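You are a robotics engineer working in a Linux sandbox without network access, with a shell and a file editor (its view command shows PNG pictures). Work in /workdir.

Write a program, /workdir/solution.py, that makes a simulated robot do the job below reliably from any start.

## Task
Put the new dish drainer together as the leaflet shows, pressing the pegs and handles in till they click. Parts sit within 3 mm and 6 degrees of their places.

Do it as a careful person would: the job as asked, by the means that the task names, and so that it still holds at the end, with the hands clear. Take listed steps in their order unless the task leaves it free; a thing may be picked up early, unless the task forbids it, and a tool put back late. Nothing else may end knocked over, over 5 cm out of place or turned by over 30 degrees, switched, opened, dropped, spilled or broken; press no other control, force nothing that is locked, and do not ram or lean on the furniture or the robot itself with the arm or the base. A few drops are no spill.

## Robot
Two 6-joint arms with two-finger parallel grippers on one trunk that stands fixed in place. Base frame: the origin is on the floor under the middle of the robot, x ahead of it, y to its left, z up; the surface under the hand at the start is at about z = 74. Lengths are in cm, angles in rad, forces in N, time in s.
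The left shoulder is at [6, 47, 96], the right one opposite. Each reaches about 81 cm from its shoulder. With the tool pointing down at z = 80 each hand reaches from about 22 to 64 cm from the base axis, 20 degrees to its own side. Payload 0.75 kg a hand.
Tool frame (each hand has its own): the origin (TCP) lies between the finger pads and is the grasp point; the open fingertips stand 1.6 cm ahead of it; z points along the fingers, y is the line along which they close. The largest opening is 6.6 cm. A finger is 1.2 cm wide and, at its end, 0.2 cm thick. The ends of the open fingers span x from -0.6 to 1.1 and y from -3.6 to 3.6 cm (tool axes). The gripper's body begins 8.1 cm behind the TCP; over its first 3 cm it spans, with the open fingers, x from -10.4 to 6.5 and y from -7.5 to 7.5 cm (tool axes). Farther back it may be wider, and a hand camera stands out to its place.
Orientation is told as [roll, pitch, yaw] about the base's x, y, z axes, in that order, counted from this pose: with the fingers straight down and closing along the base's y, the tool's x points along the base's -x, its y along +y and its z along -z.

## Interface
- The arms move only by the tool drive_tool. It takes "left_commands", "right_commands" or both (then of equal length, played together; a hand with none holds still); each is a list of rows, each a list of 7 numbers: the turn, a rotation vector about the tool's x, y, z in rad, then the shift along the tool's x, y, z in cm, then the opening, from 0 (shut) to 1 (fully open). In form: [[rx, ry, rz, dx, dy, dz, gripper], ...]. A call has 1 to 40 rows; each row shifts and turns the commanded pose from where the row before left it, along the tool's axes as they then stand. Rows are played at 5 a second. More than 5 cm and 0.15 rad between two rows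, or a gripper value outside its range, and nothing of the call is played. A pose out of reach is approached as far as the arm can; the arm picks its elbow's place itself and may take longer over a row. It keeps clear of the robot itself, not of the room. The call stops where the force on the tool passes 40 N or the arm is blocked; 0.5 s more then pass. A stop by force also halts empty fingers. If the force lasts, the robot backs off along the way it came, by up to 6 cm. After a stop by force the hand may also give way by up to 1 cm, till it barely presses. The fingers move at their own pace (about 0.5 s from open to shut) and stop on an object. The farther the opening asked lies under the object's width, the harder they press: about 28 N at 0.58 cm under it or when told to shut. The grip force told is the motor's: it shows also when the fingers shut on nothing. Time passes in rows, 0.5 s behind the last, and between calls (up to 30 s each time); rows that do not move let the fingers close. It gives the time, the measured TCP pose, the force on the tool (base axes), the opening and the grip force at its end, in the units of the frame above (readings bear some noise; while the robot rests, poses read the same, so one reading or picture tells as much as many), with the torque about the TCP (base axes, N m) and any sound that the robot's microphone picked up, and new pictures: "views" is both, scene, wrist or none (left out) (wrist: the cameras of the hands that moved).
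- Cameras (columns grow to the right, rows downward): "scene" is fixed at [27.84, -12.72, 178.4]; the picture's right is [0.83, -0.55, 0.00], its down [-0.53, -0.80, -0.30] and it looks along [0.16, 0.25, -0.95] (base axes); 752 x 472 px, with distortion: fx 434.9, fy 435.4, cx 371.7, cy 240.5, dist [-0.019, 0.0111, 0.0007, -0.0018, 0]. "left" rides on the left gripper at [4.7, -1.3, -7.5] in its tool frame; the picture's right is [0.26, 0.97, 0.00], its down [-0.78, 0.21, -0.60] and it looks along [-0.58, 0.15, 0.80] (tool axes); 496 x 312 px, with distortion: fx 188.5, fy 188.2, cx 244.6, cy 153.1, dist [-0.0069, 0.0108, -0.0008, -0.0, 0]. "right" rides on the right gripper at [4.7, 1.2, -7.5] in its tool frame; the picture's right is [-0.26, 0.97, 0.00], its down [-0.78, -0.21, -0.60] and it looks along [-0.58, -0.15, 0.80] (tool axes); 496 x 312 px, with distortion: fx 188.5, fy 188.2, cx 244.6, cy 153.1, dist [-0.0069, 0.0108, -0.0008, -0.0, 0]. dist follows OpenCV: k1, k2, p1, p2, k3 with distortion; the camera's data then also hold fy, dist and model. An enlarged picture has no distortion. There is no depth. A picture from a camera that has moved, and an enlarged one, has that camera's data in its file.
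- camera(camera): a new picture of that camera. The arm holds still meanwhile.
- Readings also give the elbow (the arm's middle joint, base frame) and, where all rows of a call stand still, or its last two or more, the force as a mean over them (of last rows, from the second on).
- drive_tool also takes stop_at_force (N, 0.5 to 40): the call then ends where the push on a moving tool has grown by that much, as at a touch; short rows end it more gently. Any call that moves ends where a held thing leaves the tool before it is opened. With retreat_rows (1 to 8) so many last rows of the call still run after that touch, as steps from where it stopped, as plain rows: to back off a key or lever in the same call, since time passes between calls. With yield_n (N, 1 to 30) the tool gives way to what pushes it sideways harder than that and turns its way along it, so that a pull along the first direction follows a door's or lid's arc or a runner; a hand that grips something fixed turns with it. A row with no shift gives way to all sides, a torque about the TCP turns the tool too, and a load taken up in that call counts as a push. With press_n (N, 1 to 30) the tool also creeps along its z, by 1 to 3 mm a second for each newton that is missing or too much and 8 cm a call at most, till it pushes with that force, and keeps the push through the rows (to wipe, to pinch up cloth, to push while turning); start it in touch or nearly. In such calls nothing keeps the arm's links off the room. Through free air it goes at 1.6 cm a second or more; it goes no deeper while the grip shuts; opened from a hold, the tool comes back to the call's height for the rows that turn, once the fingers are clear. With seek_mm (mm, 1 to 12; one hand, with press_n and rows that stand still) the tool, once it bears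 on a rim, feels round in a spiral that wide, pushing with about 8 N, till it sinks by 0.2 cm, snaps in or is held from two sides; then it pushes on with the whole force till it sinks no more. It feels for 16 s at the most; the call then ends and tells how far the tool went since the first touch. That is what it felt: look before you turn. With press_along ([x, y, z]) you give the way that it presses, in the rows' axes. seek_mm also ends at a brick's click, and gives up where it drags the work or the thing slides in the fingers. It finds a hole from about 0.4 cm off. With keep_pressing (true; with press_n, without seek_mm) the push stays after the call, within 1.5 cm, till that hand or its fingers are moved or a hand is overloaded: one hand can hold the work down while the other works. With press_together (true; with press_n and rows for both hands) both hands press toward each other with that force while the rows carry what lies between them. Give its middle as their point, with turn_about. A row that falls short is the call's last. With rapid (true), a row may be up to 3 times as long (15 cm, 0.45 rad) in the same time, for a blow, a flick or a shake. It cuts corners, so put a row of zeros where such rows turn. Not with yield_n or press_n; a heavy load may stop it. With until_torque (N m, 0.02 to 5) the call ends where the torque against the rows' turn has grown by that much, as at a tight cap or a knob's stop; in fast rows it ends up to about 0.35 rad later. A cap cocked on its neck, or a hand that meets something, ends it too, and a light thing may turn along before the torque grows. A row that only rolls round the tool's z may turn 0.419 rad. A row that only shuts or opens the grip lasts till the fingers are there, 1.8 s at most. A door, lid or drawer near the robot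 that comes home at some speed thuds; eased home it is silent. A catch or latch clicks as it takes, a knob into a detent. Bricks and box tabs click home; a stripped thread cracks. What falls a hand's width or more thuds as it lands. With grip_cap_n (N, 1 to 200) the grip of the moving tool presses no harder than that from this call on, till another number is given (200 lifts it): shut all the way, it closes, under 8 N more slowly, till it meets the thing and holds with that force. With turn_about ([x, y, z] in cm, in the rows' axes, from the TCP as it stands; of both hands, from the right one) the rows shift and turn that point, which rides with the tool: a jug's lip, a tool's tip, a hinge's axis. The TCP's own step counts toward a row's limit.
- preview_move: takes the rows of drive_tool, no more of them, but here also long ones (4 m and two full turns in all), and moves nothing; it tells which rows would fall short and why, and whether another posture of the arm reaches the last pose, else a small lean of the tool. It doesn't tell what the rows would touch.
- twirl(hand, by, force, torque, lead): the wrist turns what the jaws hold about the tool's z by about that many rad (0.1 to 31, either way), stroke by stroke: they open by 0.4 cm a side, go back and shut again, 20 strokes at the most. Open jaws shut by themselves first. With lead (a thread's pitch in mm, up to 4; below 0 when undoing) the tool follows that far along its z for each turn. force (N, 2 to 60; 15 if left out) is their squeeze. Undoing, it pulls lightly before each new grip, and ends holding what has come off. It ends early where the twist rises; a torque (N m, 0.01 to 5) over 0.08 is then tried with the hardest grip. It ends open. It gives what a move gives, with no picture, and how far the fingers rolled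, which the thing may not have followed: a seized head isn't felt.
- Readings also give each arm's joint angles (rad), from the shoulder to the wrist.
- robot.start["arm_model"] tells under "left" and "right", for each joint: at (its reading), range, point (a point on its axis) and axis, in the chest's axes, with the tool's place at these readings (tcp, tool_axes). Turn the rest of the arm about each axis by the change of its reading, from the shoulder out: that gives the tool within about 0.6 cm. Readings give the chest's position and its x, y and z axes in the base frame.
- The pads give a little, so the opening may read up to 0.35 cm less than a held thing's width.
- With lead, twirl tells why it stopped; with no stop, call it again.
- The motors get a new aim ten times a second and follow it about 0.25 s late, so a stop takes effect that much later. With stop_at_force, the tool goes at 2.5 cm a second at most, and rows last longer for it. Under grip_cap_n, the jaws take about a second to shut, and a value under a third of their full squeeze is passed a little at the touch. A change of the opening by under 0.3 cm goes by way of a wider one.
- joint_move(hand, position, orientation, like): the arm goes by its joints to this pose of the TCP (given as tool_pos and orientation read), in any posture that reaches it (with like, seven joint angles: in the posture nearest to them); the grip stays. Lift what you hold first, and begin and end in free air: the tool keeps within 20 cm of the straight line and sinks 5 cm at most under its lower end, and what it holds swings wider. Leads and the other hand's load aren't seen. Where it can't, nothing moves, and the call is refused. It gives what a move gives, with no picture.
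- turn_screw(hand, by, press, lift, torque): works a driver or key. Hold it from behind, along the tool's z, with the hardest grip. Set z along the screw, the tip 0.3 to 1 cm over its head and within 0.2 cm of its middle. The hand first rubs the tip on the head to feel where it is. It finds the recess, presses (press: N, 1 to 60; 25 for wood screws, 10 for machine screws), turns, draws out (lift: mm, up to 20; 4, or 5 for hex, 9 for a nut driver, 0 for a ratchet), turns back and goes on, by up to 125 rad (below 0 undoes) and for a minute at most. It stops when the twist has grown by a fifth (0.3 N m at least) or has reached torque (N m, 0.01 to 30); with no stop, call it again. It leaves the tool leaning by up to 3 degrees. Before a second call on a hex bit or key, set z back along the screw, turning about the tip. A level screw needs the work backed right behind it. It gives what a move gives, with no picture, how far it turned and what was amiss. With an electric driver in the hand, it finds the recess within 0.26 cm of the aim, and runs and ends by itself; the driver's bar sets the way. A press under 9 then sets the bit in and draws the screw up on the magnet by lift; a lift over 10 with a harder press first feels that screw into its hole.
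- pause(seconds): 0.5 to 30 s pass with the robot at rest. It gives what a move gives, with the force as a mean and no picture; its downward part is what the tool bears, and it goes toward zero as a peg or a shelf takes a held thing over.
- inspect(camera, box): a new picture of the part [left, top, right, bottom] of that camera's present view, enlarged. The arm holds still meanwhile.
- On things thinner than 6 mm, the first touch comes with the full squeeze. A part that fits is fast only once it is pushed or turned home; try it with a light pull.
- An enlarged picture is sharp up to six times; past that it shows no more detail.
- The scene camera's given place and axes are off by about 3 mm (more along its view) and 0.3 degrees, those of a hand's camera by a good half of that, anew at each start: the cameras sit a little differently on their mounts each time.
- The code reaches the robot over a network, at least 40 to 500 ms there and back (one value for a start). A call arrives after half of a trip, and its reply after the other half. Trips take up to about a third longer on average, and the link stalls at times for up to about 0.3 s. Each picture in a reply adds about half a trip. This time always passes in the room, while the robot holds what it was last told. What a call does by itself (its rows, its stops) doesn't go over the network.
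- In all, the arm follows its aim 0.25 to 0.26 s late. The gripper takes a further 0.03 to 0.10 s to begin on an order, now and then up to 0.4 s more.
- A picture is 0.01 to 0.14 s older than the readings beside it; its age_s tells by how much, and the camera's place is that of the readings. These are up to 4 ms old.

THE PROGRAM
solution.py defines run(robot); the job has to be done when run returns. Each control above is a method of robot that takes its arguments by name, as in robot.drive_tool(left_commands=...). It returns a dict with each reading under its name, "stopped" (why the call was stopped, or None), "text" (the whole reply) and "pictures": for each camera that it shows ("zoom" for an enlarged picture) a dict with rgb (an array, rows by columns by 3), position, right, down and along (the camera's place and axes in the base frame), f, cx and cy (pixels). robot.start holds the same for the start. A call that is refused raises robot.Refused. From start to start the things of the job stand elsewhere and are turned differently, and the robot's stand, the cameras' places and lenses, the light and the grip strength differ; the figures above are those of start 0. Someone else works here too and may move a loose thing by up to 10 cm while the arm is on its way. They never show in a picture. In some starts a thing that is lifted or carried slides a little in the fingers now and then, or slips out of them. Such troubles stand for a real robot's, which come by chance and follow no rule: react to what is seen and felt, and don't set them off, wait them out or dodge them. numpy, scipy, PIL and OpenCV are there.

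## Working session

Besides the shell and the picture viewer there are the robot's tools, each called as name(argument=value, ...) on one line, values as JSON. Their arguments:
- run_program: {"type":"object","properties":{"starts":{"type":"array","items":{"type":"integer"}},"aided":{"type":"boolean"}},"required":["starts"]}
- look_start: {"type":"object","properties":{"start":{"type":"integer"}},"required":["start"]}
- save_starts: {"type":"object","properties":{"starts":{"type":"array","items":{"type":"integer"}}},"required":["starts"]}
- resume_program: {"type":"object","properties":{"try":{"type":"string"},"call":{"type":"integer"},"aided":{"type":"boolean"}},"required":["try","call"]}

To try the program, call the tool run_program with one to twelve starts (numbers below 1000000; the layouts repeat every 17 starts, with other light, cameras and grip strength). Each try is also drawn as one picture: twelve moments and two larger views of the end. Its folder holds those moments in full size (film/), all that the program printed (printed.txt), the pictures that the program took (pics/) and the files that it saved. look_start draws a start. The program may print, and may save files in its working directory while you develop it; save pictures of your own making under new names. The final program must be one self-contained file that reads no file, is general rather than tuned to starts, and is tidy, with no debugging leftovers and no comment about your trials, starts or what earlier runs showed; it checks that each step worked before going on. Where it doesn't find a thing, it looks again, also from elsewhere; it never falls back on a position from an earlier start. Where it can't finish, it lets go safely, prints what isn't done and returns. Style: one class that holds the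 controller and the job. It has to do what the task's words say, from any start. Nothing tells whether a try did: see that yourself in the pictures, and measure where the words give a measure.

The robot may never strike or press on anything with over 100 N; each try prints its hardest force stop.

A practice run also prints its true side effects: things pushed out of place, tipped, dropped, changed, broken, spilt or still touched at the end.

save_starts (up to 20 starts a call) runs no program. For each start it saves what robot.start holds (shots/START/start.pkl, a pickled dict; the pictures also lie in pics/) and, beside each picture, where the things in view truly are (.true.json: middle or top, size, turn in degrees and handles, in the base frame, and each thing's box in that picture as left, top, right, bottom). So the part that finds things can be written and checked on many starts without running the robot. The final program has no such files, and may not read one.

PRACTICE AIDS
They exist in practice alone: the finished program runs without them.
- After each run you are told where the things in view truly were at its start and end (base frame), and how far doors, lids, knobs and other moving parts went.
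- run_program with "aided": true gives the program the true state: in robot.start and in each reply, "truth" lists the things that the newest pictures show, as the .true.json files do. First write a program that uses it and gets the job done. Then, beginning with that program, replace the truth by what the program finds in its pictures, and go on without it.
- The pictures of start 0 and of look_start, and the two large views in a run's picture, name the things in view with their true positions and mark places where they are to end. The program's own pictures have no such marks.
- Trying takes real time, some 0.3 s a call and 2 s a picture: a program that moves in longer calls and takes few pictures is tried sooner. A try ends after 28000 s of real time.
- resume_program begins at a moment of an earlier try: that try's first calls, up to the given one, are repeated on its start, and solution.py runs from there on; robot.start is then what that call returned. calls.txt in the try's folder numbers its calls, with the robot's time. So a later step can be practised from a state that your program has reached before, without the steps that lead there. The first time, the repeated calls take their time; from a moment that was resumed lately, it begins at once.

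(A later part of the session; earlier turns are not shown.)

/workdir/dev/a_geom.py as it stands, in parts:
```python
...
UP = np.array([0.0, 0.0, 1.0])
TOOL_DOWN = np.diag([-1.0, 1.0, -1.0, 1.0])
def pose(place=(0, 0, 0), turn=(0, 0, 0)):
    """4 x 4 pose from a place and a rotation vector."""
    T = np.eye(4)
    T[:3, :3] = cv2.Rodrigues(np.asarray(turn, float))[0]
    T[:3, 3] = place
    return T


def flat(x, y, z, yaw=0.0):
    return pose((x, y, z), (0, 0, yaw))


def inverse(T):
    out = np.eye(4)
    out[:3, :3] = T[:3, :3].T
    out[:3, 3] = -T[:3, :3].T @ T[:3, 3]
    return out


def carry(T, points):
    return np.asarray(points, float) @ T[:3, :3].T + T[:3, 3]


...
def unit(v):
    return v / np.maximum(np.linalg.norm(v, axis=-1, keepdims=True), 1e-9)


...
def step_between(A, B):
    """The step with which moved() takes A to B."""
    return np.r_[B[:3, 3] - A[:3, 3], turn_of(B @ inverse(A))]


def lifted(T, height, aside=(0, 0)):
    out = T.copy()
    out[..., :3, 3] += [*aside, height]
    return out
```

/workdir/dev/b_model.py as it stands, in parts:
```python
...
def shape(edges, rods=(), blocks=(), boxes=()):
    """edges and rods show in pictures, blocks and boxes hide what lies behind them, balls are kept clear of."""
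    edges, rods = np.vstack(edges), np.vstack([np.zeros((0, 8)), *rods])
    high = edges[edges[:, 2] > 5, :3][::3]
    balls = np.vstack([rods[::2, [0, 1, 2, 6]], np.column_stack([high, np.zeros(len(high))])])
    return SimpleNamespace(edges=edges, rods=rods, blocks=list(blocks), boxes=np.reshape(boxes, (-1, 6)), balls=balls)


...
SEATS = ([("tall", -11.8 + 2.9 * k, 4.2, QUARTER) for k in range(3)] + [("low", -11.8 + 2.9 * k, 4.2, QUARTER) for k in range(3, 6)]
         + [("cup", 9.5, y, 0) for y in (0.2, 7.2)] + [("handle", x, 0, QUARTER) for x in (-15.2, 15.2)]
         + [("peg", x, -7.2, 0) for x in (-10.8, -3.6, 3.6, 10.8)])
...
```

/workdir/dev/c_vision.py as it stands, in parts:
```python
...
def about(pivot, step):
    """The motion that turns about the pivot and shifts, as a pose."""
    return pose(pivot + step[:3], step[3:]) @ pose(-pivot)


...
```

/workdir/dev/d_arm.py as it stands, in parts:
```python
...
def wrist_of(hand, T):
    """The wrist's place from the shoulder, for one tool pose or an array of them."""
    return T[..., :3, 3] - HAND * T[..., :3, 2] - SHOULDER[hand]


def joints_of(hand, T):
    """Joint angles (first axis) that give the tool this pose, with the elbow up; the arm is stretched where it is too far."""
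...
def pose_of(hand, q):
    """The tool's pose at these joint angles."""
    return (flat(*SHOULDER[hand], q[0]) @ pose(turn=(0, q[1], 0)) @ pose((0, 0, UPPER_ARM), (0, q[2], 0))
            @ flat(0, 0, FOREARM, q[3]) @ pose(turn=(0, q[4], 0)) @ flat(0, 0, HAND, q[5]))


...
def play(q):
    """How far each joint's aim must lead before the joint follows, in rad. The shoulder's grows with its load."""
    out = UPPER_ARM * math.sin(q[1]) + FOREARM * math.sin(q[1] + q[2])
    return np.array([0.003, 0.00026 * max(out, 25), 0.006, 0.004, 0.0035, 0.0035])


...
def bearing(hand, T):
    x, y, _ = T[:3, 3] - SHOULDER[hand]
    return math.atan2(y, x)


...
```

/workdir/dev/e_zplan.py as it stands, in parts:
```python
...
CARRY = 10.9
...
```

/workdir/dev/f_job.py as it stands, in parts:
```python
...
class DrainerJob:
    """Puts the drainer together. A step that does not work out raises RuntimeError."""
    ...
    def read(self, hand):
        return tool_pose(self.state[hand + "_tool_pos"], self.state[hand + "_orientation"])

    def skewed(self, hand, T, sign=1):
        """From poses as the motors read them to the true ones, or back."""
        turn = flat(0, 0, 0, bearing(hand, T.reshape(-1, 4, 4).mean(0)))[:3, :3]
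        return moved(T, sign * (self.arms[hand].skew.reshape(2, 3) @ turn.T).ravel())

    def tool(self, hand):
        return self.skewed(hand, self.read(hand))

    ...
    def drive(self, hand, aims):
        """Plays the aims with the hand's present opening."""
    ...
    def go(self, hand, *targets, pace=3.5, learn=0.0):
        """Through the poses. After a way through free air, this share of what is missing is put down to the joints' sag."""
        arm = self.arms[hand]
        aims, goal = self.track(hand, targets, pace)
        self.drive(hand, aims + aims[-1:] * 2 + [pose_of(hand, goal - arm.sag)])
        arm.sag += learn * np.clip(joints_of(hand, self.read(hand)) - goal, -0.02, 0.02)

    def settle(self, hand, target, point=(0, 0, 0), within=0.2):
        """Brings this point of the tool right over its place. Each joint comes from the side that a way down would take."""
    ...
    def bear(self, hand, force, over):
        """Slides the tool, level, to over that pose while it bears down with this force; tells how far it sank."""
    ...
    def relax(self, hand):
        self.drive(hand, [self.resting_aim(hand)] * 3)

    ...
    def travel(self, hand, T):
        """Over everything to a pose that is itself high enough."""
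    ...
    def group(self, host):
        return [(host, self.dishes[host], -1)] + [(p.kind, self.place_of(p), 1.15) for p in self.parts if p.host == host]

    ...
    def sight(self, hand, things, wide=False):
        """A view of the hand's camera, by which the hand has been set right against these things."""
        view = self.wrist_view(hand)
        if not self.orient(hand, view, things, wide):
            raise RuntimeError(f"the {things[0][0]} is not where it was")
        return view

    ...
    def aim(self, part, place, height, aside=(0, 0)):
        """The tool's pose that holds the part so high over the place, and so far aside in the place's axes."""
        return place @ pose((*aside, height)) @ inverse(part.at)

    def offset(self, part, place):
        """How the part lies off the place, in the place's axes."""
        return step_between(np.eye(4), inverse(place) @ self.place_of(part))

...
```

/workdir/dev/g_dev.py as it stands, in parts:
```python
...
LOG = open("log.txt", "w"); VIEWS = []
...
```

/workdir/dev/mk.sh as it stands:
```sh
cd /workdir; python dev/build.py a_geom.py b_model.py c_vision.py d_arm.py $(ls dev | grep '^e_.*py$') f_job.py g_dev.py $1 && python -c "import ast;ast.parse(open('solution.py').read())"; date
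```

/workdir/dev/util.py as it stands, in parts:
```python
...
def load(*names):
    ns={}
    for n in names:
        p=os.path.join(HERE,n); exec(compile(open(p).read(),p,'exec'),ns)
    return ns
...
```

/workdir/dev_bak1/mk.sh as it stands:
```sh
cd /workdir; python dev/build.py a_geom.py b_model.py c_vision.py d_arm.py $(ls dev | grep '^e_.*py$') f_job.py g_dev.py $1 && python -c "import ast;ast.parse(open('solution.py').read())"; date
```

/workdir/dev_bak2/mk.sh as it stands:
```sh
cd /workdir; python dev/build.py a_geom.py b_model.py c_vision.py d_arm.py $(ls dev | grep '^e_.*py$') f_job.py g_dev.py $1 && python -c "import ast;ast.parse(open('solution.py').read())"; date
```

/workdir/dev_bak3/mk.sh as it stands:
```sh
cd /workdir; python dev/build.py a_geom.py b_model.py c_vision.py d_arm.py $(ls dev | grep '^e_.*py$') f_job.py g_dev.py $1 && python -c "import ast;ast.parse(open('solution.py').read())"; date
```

```bash
cd /workdir; cat runs/024*/log.txt | sed 's/  */ /g; s/\. / /g; s/\.\]/]/g'
```

```text
r 35 model [3 8 6 4 4 4] play [2 9 7 4 1 0] sd [1 1 1 1 1 2] mid [-3 2 2 4 -1 -3]
r 50 model [ 3 13 6 4 4 4] play [ 1 14 8 4 3 2] sd [1 2 3 1 3 2] mid [-3 10 -5 0 6 -1]
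r 56 model [ 3 14 6 4 4 4] play [ 2 20 14 3 8 3] sd [1 2 4 2 2 1] mid [-2 14 -7 -2 8 2]
r 56 model [ 3 14 6 4 4 4] play [ 1 17 9 4 3 1] sd [1 2 5 2 4 2] mid [-1 16 -8 -2 8 -0]
l 35 model [3 8 6 4 4 4] play [ 3 10 7 3 4 3] sd [2 2 3 2 3 4] mid [ 1 2 4 -13 -5 8]
l 50 model [ 3 13 6 4 4 4] play [ 2 14 8 3 4 2] sd [1 2 2 2 1 2] mid [ 0 9 -3 -8 2 3]
l 56 model [ 3 14 6 4 4 4] play [ 2 13 2 3 -1 5] sd [1 3 4 2 3 2] mid [ 1 14 -6 -8 6 3]
l 56 model [ 3 14 6 4 4 4] play [ 2 15 5 3 3 4] sd [1 3 5 1 5 2] mid [ 1 16 -10 -8 9 4]
r 35 model [3 8 6 4 4 4] play [ 2 10 7 3 3 2] sd [2 2 2 2 2 2] mid [-1 0 3 6 -5 -4]
r 50 model [ 3 13 6 4 4 4] play [ 1 13 6 3 2 3] sd [1 1 3 1 2 3] mid [-0 9 -5 2 2 -1]
r 56 model [ 3 14 6 4 4 4] play [ 1 19 11 3 6 3] sd [1 2 3 2 4 3] mid [ -1 16 -12 2 8 -1]
r 56 model [ 3 14 6 4 4 4] play [ 1 16 6 2 3 4] sd [1 1 3 2 3 2] mid [-0 13 -8 -0 6 -1]
l 35 model [3 8 6 4 4 4] play [ 3 10 8 2 5 2] sd [3 2 1 3 1 4] mid [-0 3 -1 -5 0 4]
l 50 model [ 3 13 6 4 4 4] play [ 2 14 7 3 5 5] sd [1 2 4 3 3 1] mid [ 1 14 -10 -3 8 2]
l 56 model [ 3 14 6 4 4 4] play [ 2 15 3 4 -0 4] sd [1 3 5 2 3 1] mid [-1 15 -9 -1 6 2]
l 56 model [ 3 14 6 4 4 4] play [ 1 17 8 3 4 2] sd [1 2 4 2 3 3] mid [ -2 16 -12 -0 10 -1]
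r 35 model [3 8 6 4 4 4] play [4 8 5 1 3 5] sd [2 2 2 2 3 3] mid [ -5 1 3 15 -4 -12]
r 50 model [ 3 13 6 4 4 4] play [ 1 15 6 3 3 1] sd [0 2 3 1 2 3] mid [-2 8 -1 8 1 -5]
r 56 model [ 3 14 6 4 4 4] play [ 2 18 8 3 5 3] sd [1 2 4 3 3 2] mid [-2 10 -5 8 5 -3]
r 56 model [ 3 14 6 4 4 4] play [ 2 18 10 2 7 4] sd [1 2 3 2 4 2] mid [-0 14 -9 7 8 -1]
l 35 model [3 8 6 4 4 4] play [3 9 8 3 5 2] sd [3 1 2 1 2 4] mid [ 1 2 -1 -3 0 6]
l 50 model [ 3 13 6 4 4 4] play [ 2 14 8 2 4 3] sd [1 2 4 1 4 2] mid [-0 8 -4 3 4 1]
l 56 model [ 3 14 6 4 4 4] play [ 2 15 6 4 2 1] sd [1 2 3 2 3 1] mid [ -1 17 -14 3 10 1]
l 56 model [ 3 14 6 4 4 4] play [ 2 18 11 2 6 1] sd [1 3 5 3 4 1] mid [ -1 17 -15 3 13 1]
```

```bash
cd /workdir; cat > dev/x6.py <<'EOF'

def leaned(self, hand, target, point):
    axis, pivot = unit(np.cross(UP, wrist_of(hand, target))), carry(target, point)
    leaning = lambda angle: about(pivot, np.r_[0, 0, 0, angle * axis]) @ target
    here, upright, leant = (joints_of(hand, self.skewed(hand, T, -1))[2] for T in (self.tool(hand), target, leaning(-0.01)))
    return leaning(np.clip(-0.01 * (here - upright) / (leant - upright), -0.03, 0.03))
def creep(self, hand, target, point, gain):
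    arm = self.arms[hand]
    q, goal = joints_of(hand, self.read(hand)), joints_of(hand, self.skewed(hand, leaned(self, hand, target, point), -1))
    side = np.where(np.abs(goal - q) > [0.0008, 0.001, 0.004, 0.002, 0.001, 0.002], np.sign(goal - q), 0)
    lead = np.array([0.002, 1.1 * play(q)[1], 0.007, 0.003, 0.0035, 0.0025]) * side
    self.drive(hand, [pose_of(hand, q + (goal - q) * k - arm.sag + lead) for k in (0, 0.5, 1, 1)])
    arm.sag += gain * np.abs(side) * np.clip(joints_of(hand, self.read(hand)) - goal, -0.01, 0.01)
def run(robot):
    job = DrainerJob(robot); np.set_printoptions(precision=2, suppress=True)
    out = []; point = np.array([0.25, 0, 6.7])
    for hand in ('right', 'left'):
        s = 1 if hand == 'left' else -1; arm = job.arms[hand]
        for x, y, lean, yaw in [(36, 30, 0, 0), (42, 15, 0.2, 1.0), (48, 8, 0.15, 0.3), (50, 4, 0.36, 0)]:
            b = bearing(hand, pose((x, s * y, 0))); R = flat(0, 0, 0, b)[:3, :3]
            T = flat(x, s * y, 91, b + yaw) @ pose(turn=(0, -lean, 0)) @ TOOL_DOWN
            pt = carry(inverse(T), T[:3, 3] - 6.7 * UP)
            miss = lambda h: np.r_[(carry(job.tool(hand), pt) - carry(lifted(T, h), pt)) @ R, np.degrees(step_between(T, job.tool(hand))[3:] @ R)]
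            job.travel(hand, lifted(T, 9))
            for mode in (0, 1, 0, 1):
                job.go(hand, lifted(T, 9), lifted(T, 3), pace=1.5, learn=0.5); res = []
                if mode == 0:
                    job.settle(hand, lifted(T, 1.75), pt, 0.12); res.append(miss(1.75))
                    job.go(hand, lifted(T, 0.8), pace=0.3); res.append(miss(0.8))
                else:
                    for h, g in ((2.6, 0.8), (2.2, 0.6), (1.85, 0.5), (1.5, 0.4), (1.15, 0), (0.8, 0)):
                        creep(job, hand, lifted(T, h), pt, g); res.append(miss(h))
                out.append((mode, np.linalg.norm(wrist_of(hand, T)), np.array(res)))
    pickle.dump(out, open('play.pkl', 'wb'))
EOF
sh dev/mk.sh x6.py; cat > dev/q1.py <<'EOF'
import pickle,glob,sys,numpy as np
np.set_printoptions(precision=2,suppress=True,linewidth=200)
D=sum([pickle.load(open(f,'rb')) for f in glob.glob(sys.argv[1]+'/play.pkl')],[])
for mode in sorted({d[0] for d in D}):
    A=np.array([d[2] for d in D if d[0]==mode]); print('mode',mode,len(A))
    for k in range(A.shape[1]): print(k,'mean',A[:,k].mean(0),'rms',np.sqrt((A[:,k]**2).mean(0)),'max',np.abs(A[:,k]).max(0)[:3])
EOF
```

```text
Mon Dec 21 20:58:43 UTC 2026
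```

run_program(starts=[37,50], aided=true)

```text
start 37: the program ran to its end; ended at 405 s after 194 calls; force stops 0; side effects: none; picture: runs/025_start37/film.png
truly, at the start (base frame, cm): drainer base middle [47.3, -3.9, 75.2], turned -89.0 degrees; tall plate hoop middle [54.5, 33.9, 79.1], turned -90.0 degrees; tall plate hoop middle [40.5, 26.9, 79.1], turned -90.0 degrees; tall plate hoop middle [54.5, 19.9, 79.1], turned -90.0 degrees; low plate hoop middle [40.5, 33.9, 77.7], turned -90.0 degrees; low plate hoop middle [54.5, 26.9, 77.7], turned -90.0 degrees; low plate hoop middle [40.5, 19.9, 77.7], turned -90.0 degrees; cutlery cup middle [54.6, -31.5, 79.1], turned -89.0 degrees; cutlery cup middle [30.3, -12.7, 78.7], turned -110.0 degrees; tumbler peg middle [34.6, -31.0, 79.1], turned 91.0 degrees; tumbler peg middle [34.7, -36.0, 79.1], turned 91.0 degrees; tumbler peg middle [34.9, -41.0, 79.1], turned 91.0 degrees; tumbler peg middle [35.0, -46.0, 79.1], turned 91.0 degrees; drainer handle middle [51.3, -40.1, 77.6], turned -89.0 degrees; drainer handle middle [51.5, -46.1, 77.6], turned -89.0 degrees; peg packing tray middle [45.3, -38.3, 74.8], turned -89.0 degrees
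truly, at the end (base frame, cm): drainer base middle [47.3, -3.9, 75.2], turned -89.0 degrees; tall plate hoop middle [54.5, 33.9, 79.1], turned -90.0 degrees; tall plate hoop middle [40.5, 26.9, 79.1], turned -90.0 degrees; tall plate hoop middle [54.5, 19.9, 79.1], turned -90.0 degrees; low plate hoop middle [40.5, 33.9, 77.7], turned -90.0 degrees; low plate hoop middle [54.5, 26.9, 77.7], turned -90.0 degrees; low plate hoop middle [40.5, 19.9, 77.7], turned -90.0 degrees; cutlery cup middle [54.6, -31.5, 79.1], turned -89.0 degrees; cutlery cup middle [30.3, -12.7, 78.7], turned -110.0 degrees; tumbler peg middle [34.6, -31.0, 79.1], turned 91.0 degrees; tumbler peg middle [34.7, -36.0, 79.1], turned 91.0 degrees; tumbler peg middle [34.9, -41.0, 79.1], turned 91.0 degrees; tumbler peg middle [35.0, -46.0, 79.1], turned 91.0 degrees; drainer handle middle [51.3, -40.1, 77.6], turned -89.0 degrees; drainer handle middle [51.5, -46.1, 77.6], turned -89.0 degrees; drainer leaflet middle [76.8, -0.5, 87.3], turned -99.0 degrees

start 50: the program ran to its end; ended at 378 s after 185 calls; force stops 0; side effects: none; picture: runs/025_start50/film.png
truly, at the start (base frame, cm): drainer base middle [49.1, 11.0, 75.2], turned -87.0 degrees; tall plate hoop middle [52.5, 48.5, 79.1], turned -90.0 degrees; tall plate hoop middle [38.5, 41.5, 79.1], turned -90.0 degrees; tall plate hoop middle [52.5, 34.5, 79.1], turned -90.0 degrees; low plate hoop middle [38.5, 48.5, 77.7], turned -90.0 degrees; low plate hoop middle [52.5, 41.5, 77.7], turned -90.0 degrees; low plate hoop middle [38.5, 34.5, 77.7], turned -90.0 degrees; cutlery cup middle [55.0, -15.0, 79.1], turned -90.0 degrees; cutlery cup middle [34.4, -39.3, 78.7], turned 34.0 degrees; tumbler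 peg middle [35.0, -14.0, 79.1], turned 90.0 degrees; tumbler peg middle [35.0, -19.0, 79.1], turned 90.0 degrees; tumbler peg middle [35.0, -24.0, 79.1], turned 90.0 degrees; tumbler peg middle [35.0, -29.0, 79.1], turned 90.0 degrees; drainer handle middle [51.5, -23.5, 77.6], turned -90.0 degrees; drainer handle middle [51.5, -29.5, 77.6], turned -90.0 degrees; hoop packing tray middle [45.5, 41.5, 74.8], turned -90.0 degrees
truly, at the end (base frame, cm): drainer base middle [49.1, 11.0, 75.2], turned -87.0 degrees; tall plate hoop middle [52.5, 48.5, 79.1], turned -90.0 degrees; tall plate hoop middle [38.5, 41.5, 79.1], turned -90.0 degrees; tall plate hoop middle [52.5, 34.5, 79.1], turned -90.0 degrees; low plate hoop middle [38.5, 48.5, 77.7], turned -90.0 degrees; low plate hoop middle [52.5, 41.5, 77.7], turned -90.0 degrees; low plate hoop middle [38.5, 34.5, 77.7], turned -90.0 degrees; cutlery cup middle [55.0, -15.0, 79.1], turned -90.0 degrees; cutlery cup middle [34.4, -39.3, 78.7], turned 34.0 degrees; tumbler peg middle [35.0, -14.0, 79.1], turned 90.0 degrees; tumbler peg middle [35.0, -19.0, 79.1], turned 90.0 degrees; tumbler peg middle [35.0, -24.0, 79.1], turned 90.0 degrees; tumbler peg middle [35.0, -29.0, 79.1], turned 90.0 degrees; drainer handle middle [51.5, -23.5, 77.6], turned -90.0 degrees; drainer handle middle [51.5, -29.5, 77.6], turned -90.0 degrees; drainer leaflet middle [76.5, 3.0, 87.3], turned -92.0 degrees
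```

```bash
cd /workdir; python dev/q1.py 'runs/025*'
```

```text
mode 0 32
0 mean [-0.02  0.01 -0.04  0.04  0.05 -0.08] rms [0.08 0.07 0.13 0.11 0.2  0.16] max [0.29 0.2  0.29]
1 mean [ 0.02 -0.05  0.03 -0.06 -0.03  0.07] rms [0.11 0.1  0.16 0.14 0.19 0.19] max [0.22 0.2  0.41]
mode 1 32
0 mean [ 0.03 -0.01 -0.04  0.04  0.28 -0.  ] rms [0.1  0.09 0.19 0.17 0.45 0.17] max [0.2  0.2  0.55]
1 mean [-0.03 -0.04 -0.05 -0.05  0.73  0.04] rms [0.13 0.09 0.16 0.15 0.82 0.16] max [0.33 0.16 0.43]
2 mean [ 0.01 -0.02 -0.02  0.01  0.92 -0.06] rms [0.09 0.07 0.15 0.11 1.01 0.17] max [0.28 0.17 0.34]
3 mean [ 0.   -0.02  0.01  0.01  1.19 -0.01] rms [0.1  0.06 0.14 0.13 1.25 0.14] max [0.26 0.18 0.39]
4 mean [ 0.   -0.02  0.04  0.02  1.43 -0.01] rms [0.14 0.06 0.18 0.13 1.47 0.14] max [0.26 0.19 0.4 ]
5 mean [-0.01 -0.01 -0.01  0.03  1.6  -0.03] rms [0.15 0.04 0.19 0.11 1.64 0.14] max [0.33 0.09 0.58]
```

```bash
cd /workdir; cat > dev/x6.py <<'EOF'

def run(robot):
    job = DrainerJob(robot); np.set_printoptions(precision=0, suppress=True)
    hand = 'right'; s = -1; arm = job.arms[hand]; out = []
    J = lambda: np.delete(job.state[hand + '_joint angles'], 2)
    for x, y, lean in [(50, 4, 0.3), (42, 15, 0)]:
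        b = bearing(hand, pose((x, s * y, 0)))
        T = flat(x, s * y, 92, b) @ pose(turn=(0, -lean, 0)) @ TOOL_DOWN
        job.travel(hand, T)
        for way in ([0, 1, 0, 0, -1, 0], [0, 0, 0, 0, 1, 0], [0, 1, 0, 0, -1, 0]):
            job.go(hand, lifted(T, 4), T, pace=1.5, learn=0.5)
            j0 = J(); a0 = joints_of(hand, arm.aim); r0 = joints_of(hand, job.read(hand))
            print('pose', x, y, way, file=LOG)
            for k in range(1, 11):
                job.drive(hand, [pose_of(hand, a0 + 0.001 * np.array(way) * 6 * j) for j in (k - 0.5, k, k)])
                q = joints_of(hand, job.read(hand))
                print(6 * k, 'joint', 1000 * (J() - j0)[[1, 2, 4]], 'ik', 1000 * (q - r0)[[1, 2, 4]], file=LOG, flush=True)
EOF
sh dev/mk.sh x6.py
```

```text
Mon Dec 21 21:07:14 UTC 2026
```

run_program(starts=[37], aided=true)

```text
start 37: the program ran to its end; ended at 107 s after 69 calls; force stops 0; side effects: none; picture: runs/026_start37/film.png
truly, at the start (base frame, cm): drainer base middle [47.3, -3.9, 75.2], turned -89.0 degrees; tall plate hoop middle [54.5, 33.9, 79.1], turned -90.0 degrees; tall plate hoop middle [40.5, 26.9, 79.1], turned -90.0 degrees; tall plate hoop middle [54.5, 19.9, 79.1], turned -90.0 degrees; low plate hoop middle [40.5, 33.9, 77.7], turned -90.0 degrees; low plate hoop middle [54.5, 26.9, 77.7], turned -90.0 degrees; low plate hoop middle [40.5, 19.9, 77.7], turned -90.0 degrees; cutlery cup middle [54.6, -31.5, 79.1], turned -89.0 degrees; cutlery cup middle [30.3, -12.7, 78.7], turned -110.0 degrees; tumbler peg middle [34.6, -31.0, 79.1], turned 91.0 degrees; tumbler peg middle [34.7, -36.0, 79.1], turned 91.0 degrees; tumbler peg middle [34.9, -41.0, 79.1], turned 91.0 degrees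; tumbler peg middle [35.0, -46.0, 79.1], turned 91.0 degrees; drainer handle middle [51.3, -40.1, 77.6], turned -89.0 degrees; drainer handle middle [51.5, -46.1, 77.6], turned -89.0 degrees; peg packing tray middle [45.3, -38.3, 74.8], turned -89.0 degrees
truly, at the end (base frame, cm): drainer base middle [47.3, -3.9, 75.2], turned -89.0 degrees; tall plate hoop middle [54.5, 33.9, 79.1], turned -90.0 degrees; tall plate hoop middle [40.5, 26.9, 79.1], turned -90.0 degrees; tall plate hoop middle [54.5, 19.9, 79.1], turned -90.0 degrees; low plate hoop middle [40.5, 33.9, 77.7], turned -90.0 degrees; low plate hoop middle [54.5, 26.9, 77.7], turned -90.0 degrees; low plate hoop middle [40.5, 19.9, 77.7], turned -90.0 degrees; cutlery cup middle [54.6, -31.5, 79.1], turned -89.0 degrees; cutlery cup middle [30.3, -12.7, 78.7], turned -110.0 degrees; tumbler peg middle [34.6, -31.0, 79.1], turned 91.0 degrees; tumbler peg middle [34.7, -36.0, 79.1], turned 91.0 degrees; tumbler peg middle [34.9, -41.0, 79.1], turned 91.0 degrees; drainer handle middle [51.3, -40.1, 77.6], turned -89.0 degrees; drainer handle middle [51.5, -46.1, 77.6], turned -89.0 degrees; peg packing tray middle [45.3, -38.3, 74.8], turned -89.0 degrees; drainer leaflet middle [76.8, -0.5, 87.3], turned -99.0 degrees
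```

```bash
cd /workdir; grep -v settle runs/026_start37/log.txt | sed 's/  */ /g; s/\. / /g; s/\.\]/]/g' | awk '/pose/{printf "\n"} {printf "%s; ", $0}' | sed 's/joint//g; s/\[ /[/g'
```

```text
pose 50 4 [0, 1, 0, 0, -1, 0]; 6  [0 0 -9] ik [-0 -0 -6]; 12  [0 0 -18] ik [-1 1 -17]; 18  [0 0 -21] ik [-2 3 -22]; 24  [7 0 -26] ik [4 4 -29]; 30  [12 0 -35] ik [10 5 -38]; 36  [21 0 -39] ik [18 2 -39]; 42  [24 0 -47] ik [23 0 -46]; 48  [26 3 -58] ik [23 9 -60]; 54  [33 3 -58] ik [32 5 -58]; 60  [45 3 -61] ik [42 8 -64]; 
pose 50 4 [0, 0, 0, 0, 1, 0]; 6  [0 0 0] ik [-1 2 -1]; 12  [0 -3 14] ik [-0 -2 13]; 18  [0 4 8] ik [2 -0 11]; 24  [0 4 17] ik [-1 5 17]; 30  [0 4 17] ik [-0 4 19]; 36  [0 4 29] ik [-1 5 29]; 42  [0 4 31] ik [-2 7 29]; 48  [0 4 43] ik [0 2 45]; 54  [0 4 47] ik [-2 5 44]; 60  [0 0 61] ik [-0 0 61]; 
pose 50 4 [0, 1, 0, 0, -1, 0]; 6  [0 2 -1] ik [-0 2 -2]; 12  [0 2 -10] ik [-1 4 -10]; 18  [0 7 -17] ik [-1 7 -16]; 24  [4 7 -22] ik [3 7 -21]; 30  [11 7 -26] ik [9 10 -28]; 36  [18 7 -33] ik [15 11 -35]; 42  [21 7 -40] ik [22 5 -37]; 48  [35 2 -40] ik [33 7 -41]; 54  [39 2 -47] ik [37 3 -45]; 60  [44 2 -54] ik [42 5 -54]; 
pose 42 15 [0, 1, 0, 0, -1, 0]; 6  [0 5 -7] ik [-1 6 -10]; 12  [2 5 -12] ik [3 2 -13]; 18  [7 5 -19] ik [8 3 -18]; 24  [9 5 -24] ik [9 4 -24]; 30  [16 5 -28] ik [16 4 -29]; 36  [26 5 -35] ik [26 4 -35]; 42  [30 5 -44] ik [29 5 -46]; 48  [37 5 -51] ik [36 5 -51]; 54  [42 5 -56] ik [40 5 -58]; 60  [47 5 -63] ik [48 4 -62]; 
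pose 42 15 [0, 0, 0, 0, 1, 0]; 6  [0 2 0] ik [-1 3 -0]; 12  [-1 2 5] ik [-1 4 4]; 18  [-1 2 12] ik [-1 3 12]; 24  [-1 2 18] ik [-2 4 17]; 30  [-1 2 26] ik [-2 4 24]; 36  [-1 2 32] ik [-1 2 31]; 42  [-1 2 37] ik [-1 2 36]; 48  [-1 2 40] ik [-1 3 39]; 54  [-1 2 42] ik [-1 2 43]; 60  [-1 3 44] ik [-2 5 45]; 
pose 42 15 [0, 1, 0, 0, -1, 0]; 6  [0 -2 2] ik [1 -2 1]; 12  [0 -2 -2] ik [1 -2 -1]; 18  [5 -3 -9] ik [7 -3 -8]; 24  [11 -3 -14] ik [10 -3 -15]; 30  [18 -3 -23] ik [17 -3 -23]; 36  [23 -3 -28] ik [24 -4 -27]; 42  [30 -3 -32] ik [31 -5 -31]; 48  [35 -5 -42] ik [36 -6 -41]; 54  [39 -3 -47] ik [39 -5 -46]; 60  [47 -3 -51] ik [49 -5 -50]; 
```

```bash
cd /workdir; python dev/st2.py 'runs/017*' 'runs/016*' | cut -c1-420
```

```text
tall 45 over rms [0.06 0.06] z 1.7 0.1 down rms [0.1 0.1] max [0.41 0.25]
   points [3, 4, 3, 3, 1, 3, 3, 11, 3, 6, 4, 3, 3, 3, 3, 1, 1, 1, 1, 1, 2, 1, 1, 2, 1, 1, 1, 1, 1, 1, 1, 1, 1, 1, 1, 1, 1, 1, 1, 1, 1, 1, 1, 1, 1]
   attempts [2, 5, 4, 2] maxtilt [1, 4, 3, 2, 2, 3, 2, 7, 4, 4, 2, 3, 1, 1, 1, 1, 1, 1, 1, 2, 1, 1, 0, 2, 1, 1, 0, 0, 2, 1, 1, 1, 1, 1, 1, 0, 1, 1, 1, 1, 0, 1, 1, 1, 1]
   end tilt [0, 0, 0, 0, 0, 0, 0, 0, 0, 0, 0, 0, 0, 0, 0, 0, 0, 0, 0, 0, 0, 0, 0, 0, 0, 0, 0, 0, 0, 0, 0, 0, 0, 0, 0, 0, 0, 0, 0, 0, 0, 0, 0, 0, 0]
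low 44 over rms [0.08 0.08] z 1.67 0.13 down rms [0.08 0.1 ] max [0.23 0.38]
   points [1, 4, 3, 2, 3, 3, 3, 3, 3, 3, 3, 2, 3, 4, 1, 1, 2, 1, 1, 1, 1, 1, 2, 1, 1, 6, 1, 1, 1, 1, 1, 1, 2, 1, 1, 1, 1, 1, 1, 1, 2, 1, 1, 1]
   attempts [2, 2, 2, 2] maxtilt [2, 1, 2, 9, 5, 3, 3, 6, 5, 8, 3, 3, 3, 3, 1, 2, 3, 4, 3, 1, 1, 1, 1, 1, 3, 3, 2, 3, 3, 1, 3, 1, 2, 3, 1, 1, 0, 0, 1, 2, 3, 1, 1, 2]
   end tilt [0, 0, 0, 0, 0, 0, 0, 0, 0, 7, None, 0, 0, 0, 0, 0, 0, 0, 0, 0, 0, 0, 0, 0, 0, 0, 0, 0, 0, 0, 0, 0, 0, 0, 0, 0, 0, 0, 0, 0, 0, 0, 0, 0]
cup 27 over rms [0.08 0.09] z 1.72 0.15 down rms [0.17 0.13] max [0.42 0.28]
   points [13, 11, 3, 6, 6, 3, 3, 5, 4, 4, 1, 1, 1, 3, 1, 2, 1, 1, 1, 2, 1, 1, 1, 4, 1, 1, 1]
   attempts [12, 9, 4, 3] maxtilt [2, 2, 1, 1, 1, 1, 0, 1, 1, 2, 1, 1, 0, 1, 0, 1, 1, 1, 2, 1, 1, 1, 1, 2, 1, 1, 1]
   end tilt [None, 0, 0, 0, None, 0, 0, 0, 0, 0, 0, 0, 0, 0, 0, 0, 0, 0, 0, 0, 0, 0, 0, 0, 0, 0, 0]
handle 22 over rms [0.1  0.09] z 1.69 0.18 down rms [0.13 0.14] max [0.42 0.54]
   points [3, 3, 14, 2, 1, 1, 1, 39, 75, 1, 1, 2, 1, 1, 1, 1, 2, 1, 1, 1, 1, 44]
   attempts [11, 3, 5, 9] maxtilt [1, 1, 13, 3, 1, 2, 2, 11, 15, 1, 2, 4, 3, 3, 1, 1, 4, 2, 1, 2, 3, 45]
   end tilt [0, 0, 0, 0, 0, 0, 0, None, None, 0, 0, 0, 0, 0, 0, 0, 0, 0, 0, 0, 0, None]
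   F [0, 7, 7, 10, 9, 6, 6, 18, 18, 6, 6, 9, 6, 6, 6, 9, 12, 6, 9, 9, 9, 8]
peg 32 over rms [0.07 0.07] z 1.62 0.1 down rms [0.09 0.1 ] max [0.22 0.29]
   points [3, 2, 3, 1, 2, 3, 6, 3, 1, 1, 1, 1, 1, 1, 1, 1, 1, 1, 1, 1, 1, 1, 1, 1, 1, 1, 1, 1, 1, 1, 1, 1]
   attempts [2, 4] maxtilt [2, 2, 2, 2, 3, 3, 1, 2, 4, 3, 3, 6, 1, 3, 4, 2, 2, 1, 1, 1, 1, 1, 2, 2, 3, 5, 1, 3, 1, 2, 1, 1]
   end tilt [1, 2, 2, 2, 3, 4, 1, 2, 4, 3, 3, 5, 0, 3, 3, 2, 2, 2, 1, 1, 1, 1, 1, 1, 2, 5, 0, 2, 1, 2, 1, 1]
   F [10, 13, 10, 13, 10, 10, 10, 10, 9, 9, 9, 12, 9, 12, 9, 12, 9, 9, 9, 9, 9, 9, 12, 12, 12, 12, 9, 9, 12, 12, 9, 9]
```

```bash
cd /workdir; cat > dev/x7.py <<'EOF'

class Exp(DrainerJob):
    count = dict(handle=0, peg=0)
    def insert(self, hand, part, host, place):
        self.travel(hand, self.aim(part, place, CARRY))
        self.sight(hand, self.group(host), wide=True)
        self.go(hand, self.aim(part, place, CARRY), self.aim(part, place, 3.0), pace=1.5, learn=0.5)
        self.count[part.kind] += 1; n = self.count[part.kind]
        rng = np.random.default_rng(int(self.state['time'] * 10))
        for attempt in range(5):
            middle = np.zeros(2)
            if part.kind == 'handle' and n == 2 and attempt == 0:
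                middle = np.array([(0.45, 0), (-0.45, 0), (0, 0.4), (0, -0.4)][rng.integers(4)], float)
            self.sight(hand, self.group(host))
            self.note("seen", attempt, self.offset(part, place), self.truth(part, place))
            self.settle(hand, self.aim(part, place, 1.6, middle), part.at[:3, 3], 0.12)
            self.sight(hand, self.group(host))
            self.note("over", attempt, self.offset(part, place), self.truth(part, place))
            self.snapped = False
            self.go(hand, self.aim(part, place, 0.8, middle), pace=0.3)
            self.note("down", self.offset(part, place), self.truth(part, place))
            for _ in range(3):
                sunk = self.bear(hand, 3, self.aim(part, place, 0, middle))
                here = self.offset(part, place)
                self.note("touch", middle, here, self.truth(part, place))
                if sunk < 0.1 or here[2] < 0.7: break
            if part.kind == 'handle':
                part.pressed = True
                self.sight(hand, self.group(host))
                self.note("touching", self.offset(part, place), self.truth(part, place))
            if not middle.any() and (here[2] < 0.8 or part.kind == 'peg'):
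                for force in (6, 9, 12):
                    if self.snapped: break
                    self.bear(hand, force, self.aim(part, place, 0))
                    self.note("push", force, self.offset(part, place), self.truth(part, place))
            if self.snapped:
                for _ in range(2):
                    self.bear(hand, 3, self.aim(part, place, 0))
                    self.note("eased", self.offset(part, place), self.truth(part, place))
                if part.kind == 'peg' and n == 2:
                    for k in (0.3, 0.6, 0.9):
                        self.bear(hand, 3, self.aim(part, place, 0, (k, 0)))
                        self.note("leant", self.offset(part, place), self.truth(part, place), self.state[hand + '_force'])
                if n == (1 if part.kind == 'handle' else 3):
                    self.popped = False
                    for force in (0.01, -1, -2, -3, -4, -6, -8, -10, -13):
                        self.bear(hand, force, self.aim(part, place, 0))
                        self.note("pull", force, self.offset(part, place), self.truth(part, place), self.state[hand + '_force'])
                        if 'pop' in self.state['text'] or self.offset(part, place)[2] > 0.6: break
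                    self.snapped = False
                    for force in (3, 6, 9, 12):
                        if self.snapped: break
                        self.bear(hand, force, self.aim(part, place, 0))
                        self.note("repush", force, self.offset(part, place), self.truth(part, place))
                    self.bear(hand, 3, self.aim(part, place, 0))
                self.note("RESULT", part.kind, attempt)
                return
            self.relax(hand)
            self.go(hand, lifted(self.tool(hand), 2.6 - self.offset(part, place)[2]), pace=0.5)
        raise SystemError
def run(robot):
    DUMP[0] = open('dump.pkl', 'wb')
    job = Exp(robot); job.filled = SEATS[:8] + SEATS[13:]
    try: job.run()
    except SystemError: pass
EOF
sh dev/mk.sh x7.py
```

```text
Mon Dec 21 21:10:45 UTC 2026
```

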